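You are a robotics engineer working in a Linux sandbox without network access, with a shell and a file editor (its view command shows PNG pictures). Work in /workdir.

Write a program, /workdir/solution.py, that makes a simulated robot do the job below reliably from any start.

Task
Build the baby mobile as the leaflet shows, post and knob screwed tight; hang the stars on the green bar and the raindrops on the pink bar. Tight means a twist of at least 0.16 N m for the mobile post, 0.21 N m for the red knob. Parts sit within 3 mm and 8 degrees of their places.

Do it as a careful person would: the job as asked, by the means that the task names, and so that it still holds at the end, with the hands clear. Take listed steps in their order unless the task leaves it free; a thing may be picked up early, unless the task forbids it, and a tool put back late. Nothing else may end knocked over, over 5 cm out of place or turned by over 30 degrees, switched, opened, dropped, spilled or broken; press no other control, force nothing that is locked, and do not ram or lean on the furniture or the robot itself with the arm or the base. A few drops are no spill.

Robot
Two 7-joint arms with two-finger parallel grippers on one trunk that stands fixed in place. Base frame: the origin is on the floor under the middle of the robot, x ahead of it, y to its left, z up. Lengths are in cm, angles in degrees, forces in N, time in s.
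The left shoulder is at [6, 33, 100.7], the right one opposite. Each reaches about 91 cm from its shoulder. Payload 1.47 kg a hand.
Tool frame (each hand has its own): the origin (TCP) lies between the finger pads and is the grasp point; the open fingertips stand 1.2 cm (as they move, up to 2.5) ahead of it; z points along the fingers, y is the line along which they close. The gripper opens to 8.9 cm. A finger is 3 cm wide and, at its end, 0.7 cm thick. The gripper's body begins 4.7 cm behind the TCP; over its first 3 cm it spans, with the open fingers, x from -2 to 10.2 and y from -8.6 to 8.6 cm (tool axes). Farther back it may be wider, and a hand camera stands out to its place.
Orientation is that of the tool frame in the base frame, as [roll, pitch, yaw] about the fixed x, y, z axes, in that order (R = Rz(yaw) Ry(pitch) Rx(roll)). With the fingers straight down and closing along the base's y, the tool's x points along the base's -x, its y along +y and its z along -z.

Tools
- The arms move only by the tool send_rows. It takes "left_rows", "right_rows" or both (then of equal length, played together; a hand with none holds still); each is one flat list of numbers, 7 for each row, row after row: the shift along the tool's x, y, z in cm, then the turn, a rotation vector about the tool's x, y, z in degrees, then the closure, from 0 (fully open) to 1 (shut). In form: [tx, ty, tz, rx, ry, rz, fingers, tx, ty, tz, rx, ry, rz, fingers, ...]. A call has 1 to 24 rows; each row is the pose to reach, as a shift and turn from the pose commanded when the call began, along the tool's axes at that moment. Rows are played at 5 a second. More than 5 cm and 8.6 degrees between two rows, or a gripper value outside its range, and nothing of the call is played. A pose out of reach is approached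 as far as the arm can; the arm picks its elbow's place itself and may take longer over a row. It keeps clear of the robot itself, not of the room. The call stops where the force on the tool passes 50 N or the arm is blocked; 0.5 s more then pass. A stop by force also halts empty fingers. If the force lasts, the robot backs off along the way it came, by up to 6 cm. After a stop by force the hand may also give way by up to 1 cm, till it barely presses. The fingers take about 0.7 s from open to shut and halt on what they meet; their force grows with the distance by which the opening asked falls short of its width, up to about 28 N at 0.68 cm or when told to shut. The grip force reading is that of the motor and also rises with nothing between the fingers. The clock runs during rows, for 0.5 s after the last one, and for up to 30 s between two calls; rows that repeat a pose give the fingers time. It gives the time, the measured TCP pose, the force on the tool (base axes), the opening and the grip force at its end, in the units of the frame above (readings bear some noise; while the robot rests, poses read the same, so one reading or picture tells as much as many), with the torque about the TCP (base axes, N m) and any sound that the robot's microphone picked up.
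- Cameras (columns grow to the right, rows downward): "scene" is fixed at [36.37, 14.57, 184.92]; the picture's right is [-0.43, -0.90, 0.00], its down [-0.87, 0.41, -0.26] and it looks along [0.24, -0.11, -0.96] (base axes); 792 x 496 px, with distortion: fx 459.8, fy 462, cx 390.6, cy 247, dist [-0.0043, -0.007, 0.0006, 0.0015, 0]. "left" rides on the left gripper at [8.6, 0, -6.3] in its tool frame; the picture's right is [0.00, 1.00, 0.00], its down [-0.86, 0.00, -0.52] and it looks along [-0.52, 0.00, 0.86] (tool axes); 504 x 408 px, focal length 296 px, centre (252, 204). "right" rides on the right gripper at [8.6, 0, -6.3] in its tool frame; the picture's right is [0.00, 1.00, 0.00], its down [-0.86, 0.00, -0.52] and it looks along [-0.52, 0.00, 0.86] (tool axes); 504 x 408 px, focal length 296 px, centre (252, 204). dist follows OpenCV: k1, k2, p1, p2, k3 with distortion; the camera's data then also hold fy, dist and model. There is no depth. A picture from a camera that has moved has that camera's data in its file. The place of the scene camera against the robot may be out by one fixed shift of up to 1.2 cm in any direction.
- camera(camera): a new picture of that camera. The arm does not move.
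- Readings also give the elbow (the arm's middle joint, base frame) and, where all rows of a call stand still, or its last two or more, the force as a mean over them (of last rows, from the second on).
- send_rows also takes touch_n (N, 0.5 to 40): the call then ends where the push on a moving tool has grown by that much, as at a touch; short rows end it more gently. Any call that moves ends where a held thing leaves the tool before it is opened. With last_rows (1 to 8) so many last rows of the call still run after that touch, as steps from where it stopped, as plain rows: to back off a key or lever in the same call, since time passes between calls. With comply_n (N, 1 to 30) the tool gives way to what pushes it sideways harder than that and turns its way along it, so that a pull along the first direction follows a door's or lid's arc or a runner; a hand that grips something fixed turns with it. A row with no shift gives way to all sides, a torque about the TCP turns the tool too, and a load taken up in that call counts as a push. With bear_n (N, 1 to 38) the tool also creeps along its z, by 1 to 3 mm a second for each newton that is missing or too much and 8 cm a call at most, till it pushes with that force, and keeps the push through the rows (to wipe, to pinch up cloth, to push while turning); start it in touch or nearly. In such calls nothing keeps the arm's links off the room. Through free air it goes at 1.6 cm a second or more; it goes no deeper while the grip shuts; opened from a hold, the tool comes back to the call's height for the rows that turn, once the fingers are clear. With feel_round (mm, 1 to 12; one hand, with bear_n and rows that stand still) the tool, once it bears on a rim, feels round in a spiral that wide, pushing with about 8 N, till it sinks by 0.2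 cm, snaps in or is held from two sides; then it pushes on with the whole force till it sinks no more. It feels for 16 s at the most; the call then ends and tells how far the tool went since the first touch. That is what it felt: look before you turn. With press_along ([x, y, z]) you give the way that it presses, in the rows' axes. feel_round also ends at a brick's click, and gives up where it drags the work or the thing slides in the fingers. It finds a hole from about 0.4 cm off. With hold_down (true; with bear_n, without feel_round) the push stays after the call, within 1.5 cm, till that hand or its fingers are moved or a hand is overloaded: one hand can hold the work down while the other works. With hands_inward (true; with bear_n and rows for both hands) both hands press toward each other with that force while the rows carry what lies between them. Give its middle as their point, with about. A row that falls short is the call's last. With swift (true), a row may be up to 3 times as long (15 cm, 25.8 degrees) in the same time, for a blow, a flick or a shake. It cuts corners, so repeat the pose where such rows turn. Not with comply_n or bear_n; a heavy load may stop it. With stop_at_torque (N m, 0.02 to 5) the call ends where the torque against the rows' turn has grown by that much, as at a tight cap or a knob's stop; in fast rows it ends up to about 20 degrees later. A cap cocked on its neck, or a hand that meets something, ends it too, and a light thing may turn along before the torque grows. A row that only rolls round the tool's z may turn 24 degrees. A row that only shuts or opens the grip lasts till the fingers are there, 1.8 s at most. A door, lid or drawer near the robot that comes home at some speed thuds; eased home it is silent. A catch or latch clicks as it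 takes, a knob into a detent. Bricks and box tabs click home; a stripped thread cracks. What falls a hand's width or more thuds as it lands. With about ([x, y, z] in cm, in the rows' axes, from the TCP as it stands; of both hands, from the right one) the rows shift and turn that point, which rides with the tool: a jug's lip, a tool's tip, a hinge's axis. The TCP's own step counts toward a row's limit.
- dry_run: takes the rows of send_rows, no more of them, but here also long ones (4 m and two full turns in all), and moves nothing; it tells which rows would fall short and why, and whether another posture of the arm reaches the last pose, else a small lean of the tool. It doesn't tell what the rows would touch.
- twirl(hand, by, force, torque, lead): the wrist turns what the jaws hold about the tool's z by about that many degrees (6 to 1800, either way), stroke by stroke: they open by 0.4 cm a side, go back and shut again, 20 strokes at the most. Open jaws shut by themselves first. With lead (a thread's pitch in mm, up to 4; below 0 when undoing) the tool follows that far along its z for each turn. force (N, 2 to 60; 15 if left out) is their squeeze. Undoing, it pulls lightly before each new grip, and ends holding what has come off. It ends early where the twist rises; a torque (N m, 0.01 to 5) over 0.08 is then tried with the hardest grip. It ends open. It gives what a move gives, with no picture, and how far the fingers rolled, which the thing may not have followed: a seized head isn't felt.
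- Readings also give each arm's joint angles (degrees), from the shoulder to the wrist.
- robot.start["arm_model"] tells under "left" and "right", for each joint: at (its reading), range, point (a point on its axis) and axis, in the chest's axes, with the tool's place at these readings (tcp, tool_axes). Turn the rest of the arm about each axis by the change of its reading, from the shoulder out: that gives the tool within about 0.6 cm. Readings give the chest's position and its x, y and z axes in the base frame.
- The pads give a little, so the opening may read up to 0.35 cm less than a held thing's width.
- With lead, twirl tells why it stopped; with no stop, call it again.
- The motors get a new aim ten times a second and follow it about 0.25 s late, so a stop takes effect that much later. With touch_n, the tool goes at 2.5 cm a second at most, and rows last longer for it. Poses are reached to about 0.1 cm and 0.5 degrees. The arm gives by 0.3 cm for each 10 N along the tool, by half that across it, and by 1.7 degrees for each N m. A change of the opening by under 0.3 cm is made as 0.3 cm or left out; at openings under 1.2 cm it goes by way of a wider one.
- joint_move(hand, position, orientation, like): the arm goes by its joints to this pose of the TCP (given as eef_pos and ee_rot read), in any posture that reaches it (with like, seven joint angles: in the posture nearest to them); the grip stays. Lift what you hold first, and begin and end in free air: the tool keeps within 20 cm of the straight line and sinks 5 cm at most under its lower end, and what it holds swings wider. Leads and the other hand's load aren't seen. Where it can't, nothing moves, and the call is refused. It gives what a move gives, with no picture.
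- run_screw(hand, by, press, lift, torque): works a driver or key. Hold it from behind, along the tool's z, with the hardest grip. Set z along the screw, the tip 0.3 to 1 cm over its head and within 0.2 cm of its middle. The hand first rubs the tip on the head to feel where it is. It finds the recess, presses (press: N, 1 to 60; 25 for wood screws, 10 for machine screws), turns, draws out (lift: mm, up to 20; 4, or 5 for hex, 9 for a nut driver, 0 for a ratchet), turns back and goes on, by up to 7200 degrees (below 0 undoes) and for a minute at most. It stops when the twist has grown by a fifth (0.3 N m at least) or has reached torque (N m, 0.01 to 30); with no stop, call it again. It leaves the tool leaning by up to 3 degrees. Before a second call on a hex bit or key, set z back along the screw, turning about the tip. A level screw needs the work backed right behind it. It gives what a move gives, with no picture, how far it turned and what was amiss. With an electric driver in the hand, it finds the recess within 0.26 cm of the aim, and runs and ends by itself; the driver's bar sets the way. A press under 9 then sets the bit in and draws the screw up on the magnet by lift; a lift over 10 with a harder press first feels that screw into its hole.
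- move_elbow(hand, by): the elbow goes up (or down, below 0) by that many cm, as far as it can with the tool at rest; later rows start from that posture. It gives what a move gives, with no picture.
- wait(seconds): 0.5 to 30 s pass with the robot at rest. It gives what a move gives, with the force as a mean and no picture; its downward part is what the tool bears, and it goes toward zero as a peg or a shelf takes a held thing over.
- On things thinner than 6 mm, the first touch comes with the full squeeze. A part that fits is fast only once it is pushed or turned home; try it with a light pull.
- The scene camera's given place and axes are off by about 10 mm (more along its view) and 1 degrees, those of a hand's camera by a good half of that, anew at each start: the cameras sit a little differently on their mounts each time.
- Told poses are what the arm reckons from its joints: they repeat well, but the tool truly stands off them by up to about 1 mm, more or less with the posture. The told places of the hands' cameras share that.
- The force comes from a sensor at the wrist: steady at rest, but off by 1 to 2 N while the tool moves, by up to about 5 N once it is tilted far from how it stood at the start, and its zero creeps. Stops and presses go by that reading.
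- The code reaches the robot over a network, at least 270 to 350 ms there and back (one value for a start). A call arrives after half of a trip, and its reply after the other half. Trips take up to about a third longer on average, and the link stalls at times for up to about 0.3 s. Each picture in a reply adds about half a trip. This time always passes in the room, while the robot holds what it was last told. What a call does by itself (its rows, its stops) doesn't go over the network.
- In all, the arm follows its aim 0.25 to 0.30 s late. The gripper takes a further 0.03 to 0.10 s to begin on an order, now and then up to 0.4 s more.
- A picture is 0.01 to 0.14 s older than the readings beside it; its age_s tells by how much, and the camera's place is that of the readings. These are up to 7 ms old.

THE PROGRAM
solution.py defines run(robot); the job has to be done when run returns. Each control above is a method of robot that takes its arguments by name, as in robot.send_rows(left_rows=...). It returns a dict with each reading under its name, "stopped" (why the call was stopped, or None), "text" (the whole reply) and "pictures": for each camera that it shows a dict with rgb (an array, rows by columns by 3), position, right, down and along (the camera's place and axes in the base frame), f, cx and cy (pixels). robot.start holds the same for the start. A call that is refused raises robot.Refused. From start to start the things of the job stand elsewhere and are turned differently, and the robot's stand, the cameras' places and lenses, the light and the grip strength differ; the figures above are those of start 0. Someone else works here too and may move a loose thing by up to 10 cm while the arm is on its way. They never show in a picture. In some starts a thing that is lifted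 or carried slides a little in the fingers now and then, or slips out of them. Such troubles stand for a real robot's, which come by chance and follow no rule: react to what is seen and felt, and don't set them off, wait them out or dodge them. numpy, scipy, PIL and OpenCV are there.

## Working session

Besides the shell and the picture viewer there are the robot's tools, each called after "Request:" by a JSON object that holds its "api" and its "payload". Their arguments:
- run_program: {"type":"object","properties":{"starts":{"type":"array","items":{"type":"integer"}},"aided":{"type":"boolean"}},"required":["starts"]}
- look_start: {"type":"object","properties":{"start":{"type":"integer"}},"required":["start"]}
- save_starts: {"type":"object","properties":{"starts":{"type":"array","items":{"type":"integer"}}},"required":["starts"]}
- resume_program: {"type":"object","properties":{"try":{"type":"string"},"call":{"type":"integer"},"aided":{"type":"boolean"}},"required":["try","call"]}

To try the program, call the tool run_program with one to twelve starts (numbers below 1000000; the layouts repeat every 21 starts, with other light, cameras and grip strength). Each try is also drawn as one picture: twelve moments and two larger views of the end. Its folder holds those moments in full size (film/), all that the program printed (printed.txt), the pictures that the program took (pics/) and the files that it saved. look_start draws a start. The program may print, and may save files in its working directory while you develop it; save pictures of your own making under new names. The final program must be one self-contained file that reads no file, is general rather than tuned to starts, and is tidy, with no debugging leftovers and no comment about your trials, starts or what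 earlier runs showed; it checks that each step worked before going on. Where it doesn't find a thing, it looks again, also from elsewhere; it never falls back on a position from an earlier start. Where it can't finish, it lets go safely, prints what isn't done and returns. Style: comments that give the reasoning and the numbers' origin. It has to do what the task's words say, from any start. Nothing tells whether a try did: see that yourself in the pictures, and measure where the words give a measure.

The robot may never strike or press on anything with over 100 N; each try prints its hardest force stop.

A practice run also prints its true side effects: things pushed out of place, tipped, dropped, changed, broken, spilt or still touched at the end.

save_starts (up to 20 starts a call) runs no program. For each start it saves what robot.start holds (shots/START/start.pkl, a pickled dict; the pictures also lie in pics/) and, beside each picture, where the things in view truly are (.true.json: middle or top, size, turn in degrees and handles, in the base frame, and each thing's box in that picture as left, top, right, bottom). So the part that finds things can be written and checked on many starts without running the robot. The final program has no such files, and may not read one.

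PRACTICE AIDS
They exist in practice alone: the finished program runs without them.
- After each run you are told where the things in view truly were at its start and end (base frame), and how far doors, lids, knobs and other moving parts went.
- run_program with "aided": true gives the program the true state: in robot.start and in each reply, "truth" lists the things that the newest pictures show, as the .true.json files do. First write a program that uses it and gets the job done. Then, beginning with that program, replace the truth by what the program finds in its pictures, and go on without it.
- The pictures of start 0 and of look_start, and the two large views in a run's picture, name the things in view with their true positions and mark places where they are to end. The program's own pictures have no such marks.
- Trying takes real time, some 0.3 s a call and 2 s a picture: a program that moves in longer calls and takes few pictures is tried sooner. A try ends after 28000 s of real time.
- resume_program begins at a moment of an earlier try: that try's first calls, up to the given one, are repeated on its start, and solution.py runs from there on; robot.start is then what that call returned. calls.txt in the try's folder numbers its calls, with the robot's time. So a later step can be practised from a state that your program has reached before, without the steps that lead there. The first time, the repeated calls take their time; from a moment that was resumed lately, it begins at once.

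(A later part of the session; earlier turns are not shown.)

```bash
cd /workdir; cat m/3_arm.py
```

```text
# ---------------------------------------------------------------- arm kinematics

class Chain:
    """One arm's joints, in degrees, from the model that the robot gives at the start."""

    def __init__(self, start, side):
        model = start['arm_model'][side]
        chest, tool = shift(start['chest position']), shift(model['tcp'])
        chest[:3, :3] = np.transpose(start['chest axes'])
        tool[:3, :3] = np.transpose(model['tool_axes'])
        self.tool = chest @ frame(tool[:3, 2], tool[:3, 0], place(tool))
        self.at, self.range = np.array(model['at']), np.array(model['range'])
        self.points = carry(chest, np.array(model['point']))
        self.axes = unit(np.array(model['axis']) @ chest[:3, :3].T)
        # With all joints at zero the arm stands straight up in the x-z plane.
        upright, points, axes = (part[0] for part in self.forward(np.zeros((1, 7))))
        self.shoulder = points[0]
        self.signs = np.sign(axes @ (Y + Z))
        links = np.diff(points[[0, 3, 4]], axis=0)
        self.lengths, self.slants = norm(links), np.arctan2(links[:, 0], links[:, 2])
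        self.wrist_side, _, self.wrist_back = np.abs(place(upright) - points[4])

    def forward(self, joints):
        """Tool poses, joint points and joint axes for a stack of joint angles."""
        steps = turn(((joints - self.at)[..., None] * self.axes).reshape(-1, 3)).reshape(-1, 7, 4, 4)
        steps[..., :3, 3] = self.points - np.einsum('njab,jb->nja', steps[..., :3, :3], self.points)
        for j in range(1, 7):
            steps[:, j] = steps[:, j - 1] @ steps[:, j]
        points = np.einsum('njab,jb->nja', steps[..., :3, :3], self.points) + place(steps)
        return steps[:, 6] @ self.tool, points, np.einsum('njab,jb->nja', steps[..., :3, :3], self.axes)

    def solve(self, poses):
        """Elbow-up joint angles for a stack of tool poses, and their strain (inf: out of reach)."""
        up, down = self.branch(poses, 1), self.branch(poses, -1)
        better = down[1] < up[1]
        return np.where(better[:, None], down[0], up[0]), np.where(better, down[1], up[1])

    def branch(self, poses, bend):
        """The wrist sits to the forearm's side of the tool's axis, so the two are found in turns."""
        along, (upper, fore) = poses[:, :3, 2], self.lengths
        back = place(poses) - self.wrist_back * along - self.shoulder
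        forearm = unit(back) - 0.4 * Z
        for _ in range(6):
            side = -bend * unit(forearm - along * np.sum(forearm * along, 1, keepdims=True))
            wrist = back + self.wrist_side * side
            out, span = unit(wrist * (X + Y)), norm(wrist)
            elbow = np.arccos(np.clip((span ** 2 - upper ** 2 - fore ** 2) / (2 * upper * fore), -1, 1))
            lean = (np.arctan2(norm(wrist[:, :2]), wrist[:, 2])
                    - np.arctan2(fore * np.sin(elbow), upper + fore * np.cos(elbow)))
            dip = (lean + elbow - self.slants[1])[:, None]
            before, forearm = forearm, out * np.sin(dip) + Z * np.cos(dip)
        hinge = np.cross(along, side)

        def roll(a, b, axis):
            return np.arctan2(np.sum(np.cross(a, b) * axis, 1), np.sum(a * b, 1))

        joints = np.degrees(np.column_stack([
            np.arctan2(out[:, 1], out[:, 0]), lean - self.slants[0], 0 * lean,
            elbow + self.slants[0] - self.slants[1], roll(np.cross(Z, out), hinge, forearm),
            roll(forearm, along, hinge), roll(-side, poses[:, :3, 0], along)])) * self.signs
        room = np.minimum(joints - self.range[:, 0], self.range[:, 1] - joints).min(1)
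        elbow, wrist_turn, wrist_bend = np.degrees(elbow), np.abs(joints[:, 4]), np.abs(joints[:, 5])
        reached = (elbow > 12) & (room > 12) & (wrist_turn < 135) & (norm(forearm - before) < 0.02)
        # A straight elbow or wrist leaves the arm no way to make small corrections.
        strain = (2 * ramp(elbow, 40, 10) ** 2 + ramp(room, 40, 10) + ramp(wrist_bend, 35, 10)
                  + (wrist_turn / 110) ** 2 + (joints[:, 6] / 220) ** 2 + 0.5 * (bend < 0))
        return joints, np.where(reached, strain, np.inf)

    def follow(self, poses, joints):
        """The joint angles by which the robot will track these rows, or None if it cannot.

        Like its controller, this takes the least joint motion from each row to the next.
        """
        path = []
        for pose in poses:
            before = joints
            for _ in range(8):
                now, points, axes = (part[0] for part in self.forward(joints[None]))
                error = np.r_[(place(pose) - place(now)) / 30,
                              np.radians(rotation_vector(pose @ inverse(now)))]
                if norm(error) < 2e-3:
                    break
                jacobian = np.vstack([np.cross(axes, place(now) - points).T / 30, axes.T])
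                joints = joints + np.degrees(
                    jacobian.T @ np.linalg.solve(jacobian @ jacobian.T + 1e-3 * np.eye(6), error))
            room = np.minimum(joints - self.range[:, 0], self.range[:, 1] - joints).min()
            if norm(error) > 4e-3 or room < 2 or np.abs(joints - before).max() > 25:
                return None
            path.append(joints)

    def links(self, joints):
        """Balls along the forearm and wrist, for a stack of joint angles."""
        points = self.forward(joints)[1]
        share = np.linspace(0, 1, 5)[:, None]
        return points[:, 3, None] * (1 - share) + points[:, 4, None] * share, np.full(5, 6.0)


def straight(start, goal, step=3.0, step_angle=7.0):
    """Rows along a straight line, with no more than these steps between them."""
    offset, vector = place(goal) - place(start), rotation_vector(goal @ inverse(start))
    count = int(max(norm(offset) / step, norm(vector) / step_angle)) + 1
    share = np.arange(1, count + 1)[:, None] / count
    poses = turn(share * vector) @ start
    poses[:, :3, 3] = place(start) + share * offset
    return poses


class Room:
    """What must not be touched: the table's plane and the skins of the given bodies."""

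    FAR = 4.0  # larger gaps are all as good

    def __init__(self, bodies):
        points = [carry(b.pose, b.shape.skin) for b in bodies] + [np.zeros((1, 3))]
        self.tree = cKDTree(np.vstack(points))

    def gap(self, centres, radii, table=True):
        """For each set of balls, its least distance from anything."""
        distance = self.tree.query(centres, distance_upper_bound=np.max(radii) + self.FAR)[0]
        if table:
            distance = np.minimum(distance, centres[..., 2] - TABLE)
        return np.minimum((distance - radii).min(-1), self.FAR)

    def hand_gap(self, poses, gap, table=True):
        balls = hand_balls(gap)
        return self.gap(carry(poses, balls[:, :3]), balls[:, 3], table)

    def body_gap(self, poses, shape, table=True):
        return self.gap(carry(poses, shape.skin[thin(shape.skin, 0.9)]), 0, table)


# ---------------------------------------------------------------- moving an arm

SPARE = 1.3  # how much wider than a part the fingers open


class Arm:
    """Moves one arm and keeps its latest readings."""

    def __init__(self, robot, side):
        self.robot, self.side = robot, side
        self.chain = Chain(robot.start, side)
        self.outward = np.sign(self.chain.shoulder[1])
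        self.closure, self.held, self.parked = 0.0, None, False
        self.missed = []  # poses that it did not get to
        self.random = np.random.default_rng(0)
        self.read(robot.start)
        self.camera = Camera(robot.start['pictures'][side], self.pose)

    def read(self, reply):
        def reading(name):
            return np.array(reply[f'{self.side}_{name}'], float)

        self.pose = shift(reading('eef_pos'))
        self.pose[:3, :3] = Rotation.from_euler('xyz', reading('ee_rot'), degrees=True).as_matrix()
        self.joints, self.gap = reading('joint angles'), float(reading('finger_gap'))
        self.force, self.torque = reading('contact_force'), reading('torque')

    def rest(self):
        self.read(self.robot.wait(seconds=0.5))

    def look(self):
        """A View from the hand, taken at rest so that picture and reading agree."""
        self.rest()
        picture = self.robot.camera(camera=self.side)['pictures'][self.side]
        fingers = [Body('finger', shape, shift((0, side * self.gap / 2, fingertip(self.gap))), self)
                   for shape, side in zip(FINGERS, (-1, 1))]
        return View(picture, self.camera, self.pose, fingers)

    def send(self, poses, **options):
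        """Plays the poses as rows; tells why it stopped, if it did.

        Rows count from the measured pose, so each call also makes up for the last one's error.
        """
        for first in range(0, len(poses), 24):
            steps = inverse(self.pose) @ np.array(poses[first:first + 24])
            rows = np.c_[place(steps), rotation_vector(steps), np.full(len(steps), self.closure)]
            reply = self.robot.send_rows(**{self.side + '_rows': rows.ravel().tolist()}, **options)
            self.read(reply)
            if self.held and self.gap < 0.3:
                lost = self.unload()
                lost.sure = False
                raise Trouble(f'the {lost.name} slipped out of the fingers')
            if reply['stopped']:
                return reply['stopped']
        return None

    def play(self, poses):
        self.parked = False
        stopped = self.send(poses)
        if stopped or norm(place(self.pose) - place(poses[-1])) > 1.0:
            self.missed.append(poses[-1])
            raise Trouble(f'the {self.side} arm did not arrive: {stopped or "out of reach"}')

    def line(self, goal, step=3.0, step_angle=7.0):
        self.play(straight(self.pose, goal, step, step_angle))

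    def settle(self, goal):
        """Goes to a near pose as exactly as the readings can tell."""
        for _ in range(3):
            self.line(goal, 1.5, 5)
            if (norm(place(goal) - place(self.pose)) < 0.035
                    and norm(rotation_vector(goal @ inverse(self.pose))) < 0.16):
                break

    def feel(self, goal, step=0.2, force=3.0):
        """Goes slowly toward the goal; True if it touched something on the way."""
        return bool(self.send(straight(self.pose, goal, step, 2), touch_n=force))

    def approach(self, goal):
        """Brings the empty fingers to a part, ready to stop should they meet something."""
        if not self.feel(goal, 0.4, 5):
            self.settle(goal)
        elif norm(place(goal) - place(self.pose)) > 0.4:
            self.missed.append(goal)
            raise Trouble(f'the {self.side} fingers met something')

    def fingers(self, gap):
        closure = float(np.clip(1 - gap / OPEN, 0, 1))
        if abs(closure - self.closure) > 0.01:
            self.closure = closure
            self.send([self.pose])

    def grip(self, width):
        """Shuts the fingers; True if they stop at that width. The pads give by up to 0.35 cm."""
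        self.fingers(0)
        return -0.5 < self.gap - width < 0.3

    def let_go(self, back):
        """Opens a little and draws the fingers back along their length."""
        if self.closure == 1:
            self.fingers(self.gap + SPARE)
        self.line(self.pose @ shift(-back * Z), 1.5)

    def unload(self):
        """Books the held body as lying where it is now."""
        body, self.held = self.held, None
        body.pose, body.holder = self.pose @ body.pose, None
        return body

    def upright(self, point, roll):
        """The tool pointing down at the point, rolled clockwise from the middle of the last joint."""
        pose = frame(-Z, point - self.chain.shoulder, point)
        return pose @ turn((roll + self.outward * self.chain.solve(pose[None])[0][0, 6]) * Z)

    def roll_to(self, goal, angle):
        """Rolls the empty hand by that angle about its own axis, and ends at the goal."""
        self.play(goal @ turns(Z, np.linspace(-angle, 0, int(abs(angle) / 20) + 2)[1:]))
        self.settle(goal)

    def clearance(self, room, poses, joints):
        """The least distance of hand, forearm and load from anything, for each pose."""
        gaps = np.minimum(room.hand_gap(poses, self.gap), room.gap(*self.chain.links(joints)))
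        if self.held:
            gaps = np.minimum(gaps, room.body_gap(poses @ self.held.pose, self.held.shape))
        # The arm's own column stands under its shoulder; the hand is about 12 cm in radius.
        return np.minimum(gaps, norm((place(poses) - self.chain.shoulder)[:, :2]) - 22)

    def rows_along(self, corners):
        """Evenly spaced rows, and their joint angles, along a polyline of joint angles."""
        joints = np.vstack([np.linspace(a, b, int(np.abs(b - a).max() / 2) + 2)
                            for a, b in zip(corners, corners[1:])])
        poses = self.chain.forward(joints)[0]
        steps = inverse(poses[:-1]) @ poses[1:]
        size = np.maximum(norm(place(steps)) / (3.0 if self.held else 4.0),
                          norm(rotation_vector(steps)) / 7.5)
        length = np.r_[0, np.cumsum(size)]
        marks = np.linspace(0, length[-1], int(length[-1]) + 2)
        joints = np.column_stack([np.interp(marks, length, column) for column in joints.T])
        return self.chain.forward(joints)[0], joints

    def route(self, goal, room, hazard):
        """Rows to the goal that keep clear of the room, or None.

        It tries the straight way in joint space, then ever longer detours over two random corners.
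        hazard(points) is the price of carrying the load along those points.
        """
        (end,), (strain,) = self.chain.solve(goal[None])
        if strain == np.inf:
            return None
        start, count = self.joints, 400
        share = self.random.choice((0, 0.15, 0.35), (count, 2, 1)) * [[1], [-1]] + [[0], [1]]
        detour = self.random.normal((0, -14, 0, 6, 0, 0, 0), (14, 14, 0, 18, 0, 10, 0), (count, 2, 7))
        detour[..., 5] -= detour[..., 1] + detour[..., 3]  # the wrist keeps the tool's pitch
        detour *= np.linspace(0, 1.5, count)[:, None, None]
        middle = np.clip(start + share * (end - start) + detour, *(self.chain.range + (8, -8)).T)
        corners = np.concatenate([np.tile(start, (count, 1, 1)), middle, np.tile(end, (count, 1, 1))], 1)
        halves = np.concatenate([corners, (corners[:, 1:] + corners[:, :-1]) / 2], 1)
        points = place(self.chain.forward(halves[:, [0, 4, 1, 5, 2, 6, 3]].reshape(-1, 7))[0])
        points = points.reshape(count, 7, 3)
        price = norm(np.diff(points, axis=1)).sum(1) + 0.1 * norm(np.diff(corners, axis=1)).sum(1)
        if self.held:
            price += hazard(points)
        at_ends = self.clearance(room, np.array([self.pose, goal]), np.array([start, end]))
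        for margin in (2.5, 1.2):  # the arm cuts corners by about 1 cm
            for way in corners[np.argsort(price)]:
                poses, joints = self.rows_along(way)
                poses[-1] = goal
                gone = np.r_[0, np.cumsum(norm(np.diff(place(poses), axis=0)))]
                need = np.minimum(margin, np.minimum(at_ends[0] + gone / 8,
                                                     at_ends[1] + (gone[-1] - gone) / 8) - 0.25)
                if (self.clearance(room, poses, joints) < need).any():
                    continue
                joints = self.chain.follow(poses, start)
                if joints is not None and room.gap(*self.chain.links(joints)).min() > 0.5:
                    return poses[1:]
        return None

    def strain(self, poses):
        """The price of each pose for this arm; poses like one that it has missed cost more."""
        strain = self.chain.solve(poses)[1]
        for missed in self.missed:
            alike = norm((poses - missed)[:, :3, :3]).max(1) < 0.4
            strain += 3 * (alike & (norm(place(poses) - place(missed)) < 12))
        return strain

    def park(self):
        """Also takes the elbow-up posture that all plans assume; rows slowly drift away from it."""
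        joints = self.chain.solve(self.parking[None])[0][0]
        if np.abs(joints - self.joints).max() > 8:
            angles = Rotation.from_matrix(self.parking[:3, :3]).as_euler('xyz', degrees=True)
            self.read(self.robot.joint_move(hand=self.side, position=place(self.parking).tolist(),
                                            orientation=angles.tolist(), like=joints.tolist()))
        self.parked = True

    @property
    def parking(self):
        """Beside the work, high over the table, the camera facing away from the robot."""
        return frame(-Z, X + 0.4 * self.outward * Y, self.chain.shoulder + (27, 12 * self.outward, 3))
```

```bash
cd /workdir; cat m/4_bench.py m/5_handle.py
```

```text
# ---------------------------------------------------------------- knowing where things are

SPOTS = grid(115, 0.6)[in_work_area(grid(115, 0.6))] + TABLE * Z
CLOSE = 0.55  # the share of an outline that has to lie on edges for a fit to be believed


class Bench:
    """The two arms, and what is known about the things on the table."""

    def __init__(self, robot):
        self.robot = robot
        self.arms = [Arm(robot, 'left'), Arm(robot, 'right')]
        self.scene_camera = Camera(robot.start['pictures']['scene'])
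        self.leaflet, self.mobile = Body('leaflet', LEAFLET), Body('foot', FOOT)
        self.post, self.drum, self.knob = Body('post', POST), Body('drum', DRUM), Body('knob', KNOB)
        self.green, self.pink = Body('green bar', GREEN), Body('pink bar', PINK)
        # Large things come first, so that small ones are not sought in their colours.
        self.bodies = [self.leaflet, self.mobile, self.green, self.pink, self.post,
                       Body('star', STAR), Body('star', STAR), Body('raindrop', RAINDROP),
                       Body('raindrop', RAINDROP), self.knob, self.drum]
        self.table = None

    def others(self, *bodies):
        return [b for b in self.bodies if b.pose is not None and not b.holder and b not in bodies]

    def hiding(self, body):
        """All that may hide the body from a hand's camera."""
        return self.others(body) + [a.held for a in self.arms if a.held and a.held is not body]

    def off_table(self, points):
        """How far points are outside the part of the table that is known to be there."""
        return (points[..., :2] @ self.table[:, :2].T + self.table[:, 2]).max(-1)

    def nearest_arm(self, point):
        return min(self.arms, key=lambda arm: level_distance(arm.chain.shoulder, point))

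    # ------------------------------------------------------------ going places

    def go(self, arm, goal):
        """Moves an arm clear of everything, once the other one is out of its way."""
        for other in self.arms:
            if other is not arm:
                self.park(other)
        self.travel(arm, goal)

    def travel(self, arm, goal):
        # A part that is dropped beyond the table's edge is lost for good.
        rows = arm.route(goal, Room(self.others()),
                         lambda points: np.maximum(self.off_table(points), 0).sum(1))
        if rows is None:
            arm.missed.append(goal)
            raise Trouble(f'the {arm.side} arm has no free way')
        arm.play(rows)
        if abs(arm.joints[2]) > 25:  # the elbow has swung out on the way
            arm.read(self.robot.move_elbow(hand=arm.side, by=15))

    def park(self, arm):
        if not arm.parked:
            self.travel(arm, arm.parking)
            arm.park()

    # ------------------------------------------------------------ looking

    def scene(self):
        return View(self.robot.camera(camera='scene')['pictures']['scene'], self.scene_camera)

    def sought(self, body, views, others, near=None, reach=15):
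        """The best Fit of the body near a point or anywhere, or None."""
        spots = SPOTS if near is None else SPOTS[level_distance(SPOTS, near) < reach]
        if body is not self.mobile:
            if self.mobile.pose is not None:  # it may have fallen on the foot
                spots = spots + np.outer(level_distance(spots, place(self.mobile.pose)) < 6.5, 2.4 * Z)
            return locate(body, views, others, spots)
        result = locate(Body('foot', FOOT), views, others, spots)
        if result is None or body.shape is FOOT:
            return result
        pose = shift(place(result.body.pose) - place(body.pose)) @ body.pose
        yaws = [0] if self.green in self.bodies else range(-90, 90, 15)
        return max((fit([body.at(turned)], [STANDING], views, others, (2, 1, 0.5, 0.15))[0]
                    for turned in pose @ turns(Z, yaws)), key=lambda each: each.worth)

    def believe(self, body, result, sure=True):
        """Takes over a fitted pose if the edges support it."""
        if result is None or result.support < (CLOSE if sure else 0.45):
            return False
        body.pose, body.sure = result.body.pose, sure
        if body is self.mobile:
            body.pose = frame(Z, body.pose[:3, 0], place(body.pose) * (X + Y) + TABLE * Z)
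        return True

    def survey(self):
        """Finds everything, and learns how the three cameras really sit."""
        for arm in self.arms:
            arm.park()
            arm.fingers(OPEN)
        scene = self.scene()
        for body in self.bodies:
            self.believe(body, self.sought(body, [scene], self.others(body)), sure=False)
        views = [view for arm in self.arms for view in self.calibrate(arm)]
        for body in self.bodies[1:]:
            near = None if body.pose is None else body.middle
            nearest = views if near is None else sorted(
                views, key=lambda view: level_distance(place(view.tool), near))[:4]
            seen = [b for b in self.others(body) if b.sure or b is self.leaflet]
            self.believe(body, self.sought(body, nearest, seen, near, 7))
        seen = [body for body in self.bodies if body.sure]
        if len(seen) < 5:
            raise Trouble('too few parts are in sight')
        fit(seen, [FIXED] * len(seen), [scene], (), (4, 3, 2, 1.2, 0.6, 0.3), self.scene_camera)
        if not any(self.believe(self.leaflet, self.sought(self.leaflet, each, seen), sure=False)
                   for each in ([scene], views)):
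            raise Trouble('the leaflet is not in sight')
        # The table lies under all that rests on it; only the post may overhang its edge.
        points = [b.middle[None] if b is self.post else carry(b.pose, b.shape.corners)
                  for b in self.others()]
        self.table = ConvexHull(np.vstack(points)[:, :2]).equations

    def calibrate(self, arm):
        """Four views from one spot, a quarter roll apart.

        The camera's error turns with the hand while the parts stay put, so the fit can tell the
        two apart. The fingers, whose place is known, tie the camera to the tool.
        """
        middles = np.array([b.middle for b in self.others(self.leaflet)] + [65 * X])
        out = middles[np.argsort(level_distance(middles, arm.chain.shoulder))[:5]].mean(0)
        out = (out - arm.chain.shoulder) * (X + Y)
        spot = arm.chain.shoulder * (X + Y) + unit(out) * min(norm(out), 56) + (TABLE + 24) * Z
        self.go(arm, arm.upright(spot, -135))
        views = [arm.look()]
        for _ in range(3):
            arm.roll_to(arm.pose @ turn(90 * Z), 90)
            views.append(arm.look())
        fingers, bare = views[0].fingers, [view.without_fingers() for view in views]
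        fit(fingers, [FIXED] * 2, bare, (), (1.6, 1.2, 0.6, 0.3, 0.15), arm.camera)
        seen = []
        for body in self.others(self.leaflet):
            result = self.sought(body, views, seen + [b for b in self.others() if b is self.leaflet],
                                 body.middle, 7)
            seen += [result.body] if result else []
        slacks = [LEANING if body.shape is POST else LYING for body in seen]
        fit(seen + fingers, slacks + [FIXED] * 2, bare, camera=arm.camera)
        return views

    def refresh(self, view, *apart):
        """Checks that the things in view are where they were; someone may have moved one."""
        for body in self.others(*apart):
            if not view.inside(view.project(body.middle[None]))[0]:
                continue
            result, = fit([body], [LEVEL], [view], self.hiding(body), (0.6, 0.3, 0.15))
            if result.support > CLOSE or result.bad < 40 or body is self.leaflet:
                continue
            if not self.believe(body, self.sought(body, [view], self.hiding(body), body.middle)):
                self.believe(body, self.sought(body, [self.scene()], self.others(body), body.middle),
                             sure=False)

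    def sight(self, body, views):
        """Measures a loose body in close views; it is sought round its place if it is not there."""
        result = refit(body, views, self.hiding(body))
        if result.support < 0.8:  # it may even have moved between the views
            again = self.sought(body, views[-1:], self.hiding(body), body.middle)
            if again and again.support > result.support + 0.1:
                result = again
        if not self.believe(body, result):
            body.sure = False
            raise Trouble(f'the {body.name} is not where it was')

    def inspect(self, point):
        """Views of the point from two sides, by the nearer hand."""
        arm = self.nearest_arm(point)
        out = unit((point - arm.chain.shoulder) * (X + Y))
        ways = np.vstack([frame(out * np.sin(tilt) - Z * np.cos(tilt), out) @ turns(Z, range(0, 360, 30))
                          for tilt in np.radians((0, 20, 40))])
        rays = carry(ways @ arm.camera.told, np.outer((28, 36, 48), Z))
        poses = (shift(point - rays) @ ways[:, None]).reshape(-1, 4, 4)
        lines = point - place(poses @ arm.camera.told)
        # The post may stand upright where it is not known to be, so the hand then stays above it.
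        lowest = TABLE + (12 if self.post.sure else 27)
        free = (Room(self.others()).hand_gap(poses, arm.gap) > 3) & (place(poses)[:, 2] > lowest)
        prices = np.where(free, arm.strain(poses) + norm(lines) / 15, np.inf)
        views = []
        for _ in range(2):
            best = prices.argmin()
            if prices[best] < np.inf:
                self.go(arm, poses[best])
                views.append(arm.look())
                prices += 3 * ramp(angle_between(lines, lines[best]), 45, 0)
        return views

    def find(self, body):
        """Looks from the scene camera, where the body was last, then all over the table."""
        for arm in self.arms:
            self.park(arm)
        hint = self.sought(body, [self.scene()], self.others(body))
        points = [b.middle for b in (hint and hint.body, body) if b and b.pose is not None]
        points = [point * (X + Y) + TABLE * Z for point in points]
        points += [spot for spot in grid(100, 25) + TABLE * Z if self.off_table(spot) < 12]
        for point in points:
            views = self.inspect(point)
            others = self.others(body)
            results = [self.sought(body, views, others)] if views else []
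            if views and level_distance(point, place(self.mobile.pose)) < 25:
                results += self.perched(body, views)
            if self.believe(body, max(filter(None, results), key=lambda r: r.worth, default=None)):
                return
        raise Trouble(f'the {body.name} is nowhere to be seen')

    def perched(self, body, views):
        """Fits of the body on the mobile, where it may have landed on or over its place."""
        yaws = range(-90, 90, 15) if body in (self.green, self.pink) else [0]
        return [fit([body.at(self.mobile.pose @ shift(height * Z) @ seat @ yaw)], [LEANING], views,
                    self.others(body))[0]
                for seat in PLACES.get(body.shape, ()) for height in (0, 1.2) for yaw in turns(Z, yaws)]


# ---------------------------------------------------------------- taking and putting down

BACK = 5.0      # the straight way of the empty hand to and from a part
LIFT = 5.0 * Z  # the straight way of a part from and to the table
NEAR = 61.0     # within this distance of its shoulder a hand works upright over the mobile
FLOOR = 0.24    # the least height of the fingers over the table

# A place for a part in the mobile's frame, the way to it from free air, and its price.
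Goal = namedtuple('Goal', 'seat entry price')
# What a part is fetched for. Screws have to be held from above, on their axis.
Errand = namedtuple('Errand', 'arms goals screw')


def usable(arm, room, pose, entry, holds, enough=np.inf):
    """The holds that work for a part at this pose, with what they cost there.

    The hand has to fit round the part, come and go along its own axis, and take the part along
    the entry. The cheapest holds are checked first, until there are enough.
    """
    tools = pose @ holds.poses
    prices = np.full(holds.count, np.inf)
    for width in np.unique(holds.widths):
        balls = np.vstack([hand_balls(width), hand_balls(width + SPARE)])
        same = np.flatnonzero(holds.widths == width)
        lowest = (tools[same, 2, :3] @ balls[:, :3].T - balls[:, 3]).min(1) + tools[same, 2, 3]
        prices[same[lowest > TABLE + FLOOR]] = 0
    for stations in (tools, tools @ shift(-BACK * Z), shift(entry) @ tools):
        left = prices < np.inf
        prices[left] = np.maximum(prices[left], arm.strain(stations[left]) if left.any() else 0)
    # A camera below the fingers looks up, away from the table and its plain background.
    holds = holds.dearer(prices + 2 * ramp(tools[:, 2, 0], -0.2, -0.8))
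    prices = np.full(holds.count, np.inf)
    for first in range(0, holds.count, 200):
        batch = holds.where(slice(first, first + 200))
        tools = pose @ batch.poses
        gaps = room.gap(*arm.chain.links(arm.chain.solve(tools)[0])) - 1.5
        for width in np.unique(batch.widths):
            same = batch.widths == width
            for share in (0, 0.5, 1):
                empty, loaded = tools[same] @ shift(-share * BACK * Z), shift(share * entry) @ tools[same]
                gaps[same] = np.min([gaps[same], room.hand_gap(empty, width + SPARE, False),
                                     room.hand_gap(loaded, width, False)], 0)
        prices[first:first + 200] = np.where(gaps > 0.35, 2.5 * ramp(gaps, 2, 0.35) ** 2, np.inf)
        if np.isfinite(prices).sum() >= enough:
            break
    return holds.dearer(prices)


def on_axis(holds):
    """The holds from above whose TCP is on the part's axis, as nearly as a real grip gets."""
    return holds.where((holds.poses[:, 2, 2] < -0.99) & (norm(place(holds.poses)[:, :2]) < 0.55))


def cheapest(options):
    """The option whose last item, a Holds, has the lowest price; None if all are empty."""
    return min((option for option in options if option[-1].count),
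               key=lambda option: option[-1].prices[0], default=None)


class Handling(Bench):
    """Gets parts into a hand in the way that their next step needs."""

    def way_out(self, body):
        """How a loose part leaves its place: up, or off the peg that it hangs on."""
        if body.pose[2, 3] < TABLE + 15:
            return LIFT * (body is not self.mobile)
        if body.shape in (STAR, RAINDROP):
            return 4 * unit((place(body.pose) - place(self.mobile.pose)) * (X + Y))
        return (TABLE + 28 - body.pose[2, 3]) * Z

    def ways_to_take(self, arm, body, room, holds):
        """Those of the holds that work where the body lies; if it is in a hand, the one it has."""
        if not body.holder:
            return usable(arm, room, body.pose, self.way_out(body), holds)
        own = Holds(inverse(body.pose)[None], np.array([arm.gap]), np.zeros(1))
        return own.where(np.array([body.holder is arm]))

    def plan(self, body, errand, room):
        """The cheapest (arm, goal, holds) that gets the body to a goal in one go, or None."""
        suitable = on_axis if errand.screw else lambda holds: holds
        options = []
        for arm in errand.arms:
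            holds = suitable(self.ways_to_take(arm, body, room, suitable(holds_of(body.shape))))
            options += [(arm, goal, usable(arm, room, self.mobile.pose @ goal.seat,
                                           self.mobile.pose[:3, :3] @ goal.entry,
                                           holds.dearer(goal.price), 60)) for goal in errand.goals]
        return cheapest(options)

    def fetch(self, body, errand):
        """Gets the body into a hand that can take it to a goal; returns that arm and goal."""
        for _ in range(12):
            if not body.holder and not body.sure:
                self.find(body)
            firm = not body.holder or self.check_grip(body.holder, body.holder.look())
            plan = firm and self.plan(body, errand, Room(self.others(body)))
            if not plan:
                self.move_aside(body, errand)
            elif body.holder:
                return plan[:2]
            else:
                self.take(plan[0], body, plan[2])
        raise Trouble(f'there is no way to hold the {body.name}')

    def take(self, arm, body, wanted):
        """Looks from afar and from near, grips the body by one of the holds, and lifts it."""
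        holds, views = wanted, []
        for back in (14, BACK, BACK, BACK, BACK):
            station = body.pose @ holds.poses[:1] @ shift(-back * Z)
            if back > BACK and (arm.strain(station) > 3 or Room(self.others()).hand_gap(station, OPEN) < 2):
                continue
            arm.fingers(holds.widths[0] + SPARE)
            self.go(arm, station[0])
            views = views[-1:] + [arm.look()]
            self.sight(body, views)
            self.refresh(views[-1], body)
            holds = self.ways_to_take(arm, body, Room(self.others(body)), wanted)
            if not holds.count:
                raise Trouble(f'the {body.name} cannot be taken as planned')
            steps = inverse(arm.pose) @ body.pose @ holds.poses @ shift(-BACK * Z)
            astray = norm(place(steps)) / 1.5 + norm(rotation_vector(steps)) / 12
            best = (holds.prices + 0.3 * astray).argmin()
            holds = holds.where([best])
            if astray[best] < 1.5:
                break
        else:
            raise Trouble(f'the {body.name} does not stay put')
        grasp, width, way_out = body.pose @ holds.poses[0], holds.widths[0], self.way_out(body)
        arm.fingers(width + SPARE)
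        arm.line(grasp @ shift(-(BACK - 1) * Z))
        arm.approach(grasp)
        if not arm.grip(width):
            body.sure = False
            raise Trouble(f'the fingers did not get the {body.name}')
        body.pose, body.holder, arm.held = inverse(holds.poses[0]), arm, body
        arm.line(shift(way_out) @ arm.pose, 1.5)

    def check_grip(self, arm, view):
        """Measures how the part sits between the pads, since it may have slid or swung."""
        body, others = arm.held, self.others()
        result, = fit([body], [GRIPPED], [view], others)
        if result.support < 0.8:
            slides = itertools.product((-1, 0, 1), (0, 1), (-25, 0, 25))
            poses = [shift((x, 0, z)) @ swing(body.pose, 2 * Z, angle * Y) for x, z, angle in slides]
            result = max((result, *(fit([body.at(pose)], [GRIPPED], [view], others)[0] for pose in poses)),
                         key=lambda each: each.worth)
        return self.believe(body, result)

    def release(self, arm):
        """Lets go and backs off; returns a view of what was let go."""
        arm.unload()
        arm.let_go(BACK)
        return arm.look()

    def free_places(self, body, user, keep_clear):
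        """(price, pose) of places on the table from which the user can take it, cheapest first."""
        here = carry(body.holder.pose, body.middle[None])[0] if body.holder else body.middle
        spots = grid(100, 2.5) + TABLE * Z
        spots = spots[self.off_table(spots) < -2]
        prices = (0.3 * np.maximum(np.abs(level_distance(spots, user.chain.shoulder) - 52) - 7, 0)
                  + 0.02 * level_distance(spots, here))
        for thing in (self.mobile, *keep_clear):  # the hand needs room there
            prices += 4 / (1 + len(keep_clear)) * ramp(level_distance(spots, place(thing.pose)), 26, 10)
        room, found = Room(self.others(body) + keep_clear), []
        for number, rest in enumerate(body.shape.rests):
            for yaw in turns(Z, range(0, 360, 30)):
                poses = shift(spots) @ yaw @ rest
                core = 0.6 * body.shape.corners + 0.4 * body.shape.centre
                gaps = room.body_gap(poses, body.shape, False)
                total = prices + 4 * number + 3 * ramp(gaps, 4, 1.5)
                good = np.flatnonzero((gaps > 1.5) & (self.off_table(carry(poses, core)).max(1) < 0))
                good = good[np.argsort(total[good])]
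                good = good[np.sort(thin(spots[good], 7))[:8]]
                found += zip(total[good], poses[good])
        return sorted(found, key=lambda each: each[0])

    def move_aside(self, body, errand, keep_clear=()):
        """Puts the body where the errand can be done from, or else at least somewhere better."""
        room = Room(self.others(body))
        ways = {arm: self.ways_to_take(arm, body, room, holds_of(body.shape)) for arm in self.arms}
        if not any(holds.count for holds in ways.values()):
            return self.push(body)
        user = min(errand.arms, key=lambda arm: level_distance(arm.chain.shoulder, self.mobile.middle))
        places, options = iter(self.free_places(body, user, list(keep_clear))), []
        for price, pose in places:
            option = cheapest((arm, pose, usable(arm, room, pose, LIFT, holds.dearer(price), 60))
                              for arm, holds in ways.items())
            options += [option] if option else []
            if len(options) == 30:
                break
        if not options:
            if body.holder:
                raise Trouble(f'there is no place for the {body.name}')
            return self.push(body)
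        options.sort(key=lambda option: option[2].prices[0])
        onward = (option for option in options
                  if keep_clear or self.plan(Body(body.name, body.shape, option[1]), errand, room))
        arm, pose, holds = next(onward, options[0])
        if not body.holder:
            self.take(arm, body, holds)
        self.set_down(arm, pose)

    def set_down(self, arm, pose):
        body = arm.held
        self.go(arm, shift(LIFT) @ pose @ inverse(body.pose))
        view = arm.look()
        self.check_grip(arm, view)
        self.refresh(view)
        if Room(self.others()).body_gap(pose[None], body.shape, False) < 0.7:
            raise Trouble(f'the place for the {body.name} is taken')
        goal = pose @ inverse(body.pose)
        arm.line(shift(1.0 * Z) @ goal, 1.5)
        if not arm.feel(shift(-0.8 * Z) @ goal, 0.12):
            raise Trouble(f'the {body.name} did not meet the table')
        view = self.release(arm)
        body.pose = pose
        self.sight(body, [view])

    def push(self, body, distance=5.0):
        """Nudges a part that cannot be gripped toward the robot, or away from its neighbours."""
        arm = self.nearest_arm(body.middle)
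        room, own = Room(self.others(body)), Room([body])
        out = unit((body.middle - arm.chain.shoulder) * (X + Y))
        skin, tips = carry(body.pose, body.shape.skin), hand_balls(0)
        best, lowest = None, np.inf
        for way in carry(turns(Z, range(0, 360, 30)), -out[None])[:, 0]:
            moved = shift(np.outer(np.linspace(0, distance, 6), way))
            gaps, after = room.body_gap(moved @ body.pose, body.shape, False), body.middle + distance * way
            if gaps.min() < min(gaps[0], 1) - 0.2 or self.off_table(after) > max(self.off_table(body.middle), 0):
                continue
            across = np.cross(Z, way)
            breadth = np.ptp(skin @ across)
            for share, tilt, roll in itertools.product(
                    (0, -0.3, 0.3) if breadth > 12 else (0,), np.radians((0, 15, 30, 42)), range(0, 360, 90)):
                tool = frame(out * np.sin(tilt) - Z * np.cos(tilt), way) @ turn(roll * Z)
                height = TABLE + 0.4 - (carry(tool, tips[:, :3])[:, 2] - tips[:, 3]).min()
                behind = (body.middle + share * breadth * across) * (X + Y) + height * Z - np.outer(
                    np.arange(body.shape.radius + 6, 0, -0.4), way) - carry(tool, fingertip(0) * Z[None]) * (X + Y)
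                free = np.minimum.accumulate(own.hand_gap(shift(behind) @ tool, 0, False)) > 1.0
                start = shift(behind[max(free.sum() - 1, 0)]) @ tool
                path = np.vstack([shift([LIFT]) @ start, shift(way) @ moved @ start, [start]])
                price = (arm.strain(path).max() + 2 * abs(share) - 0.5 * gaps[-1]
                         + 0.4 * max(level_distance(after, arm.chain.shoulder) - NEAR, 0))
                if price < lowest and free[0] and not free[-1] and min(
                        room.hand_gap(path, 0, False).min(),
                        room.gap(*arm.chain.links(arm.chain.solve(path)[0])).min() - 1) > 0.5:
                    best, lowest = path, price
        if best is None:
            raise Trouble(f'the {body.name} is out of reach')
        above, end, start = best[0], best[-2], best[-1]
        arm.fingers(0)
        self.go(arm, above)
        was = body.middle
        self.sight(body, [arm.look()])
        if level_distance(was, body.middle) < 0.7:
            arm.approach(start)
            arm.feel(end, 0.4, 8)
            body.pose = shift((place(arm.pose) - place(start)) * 0.8) @ body.pose
            body.sure = False
            arm.line(shift(LIFT) @ arm.pose @ shift(-Z))
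```

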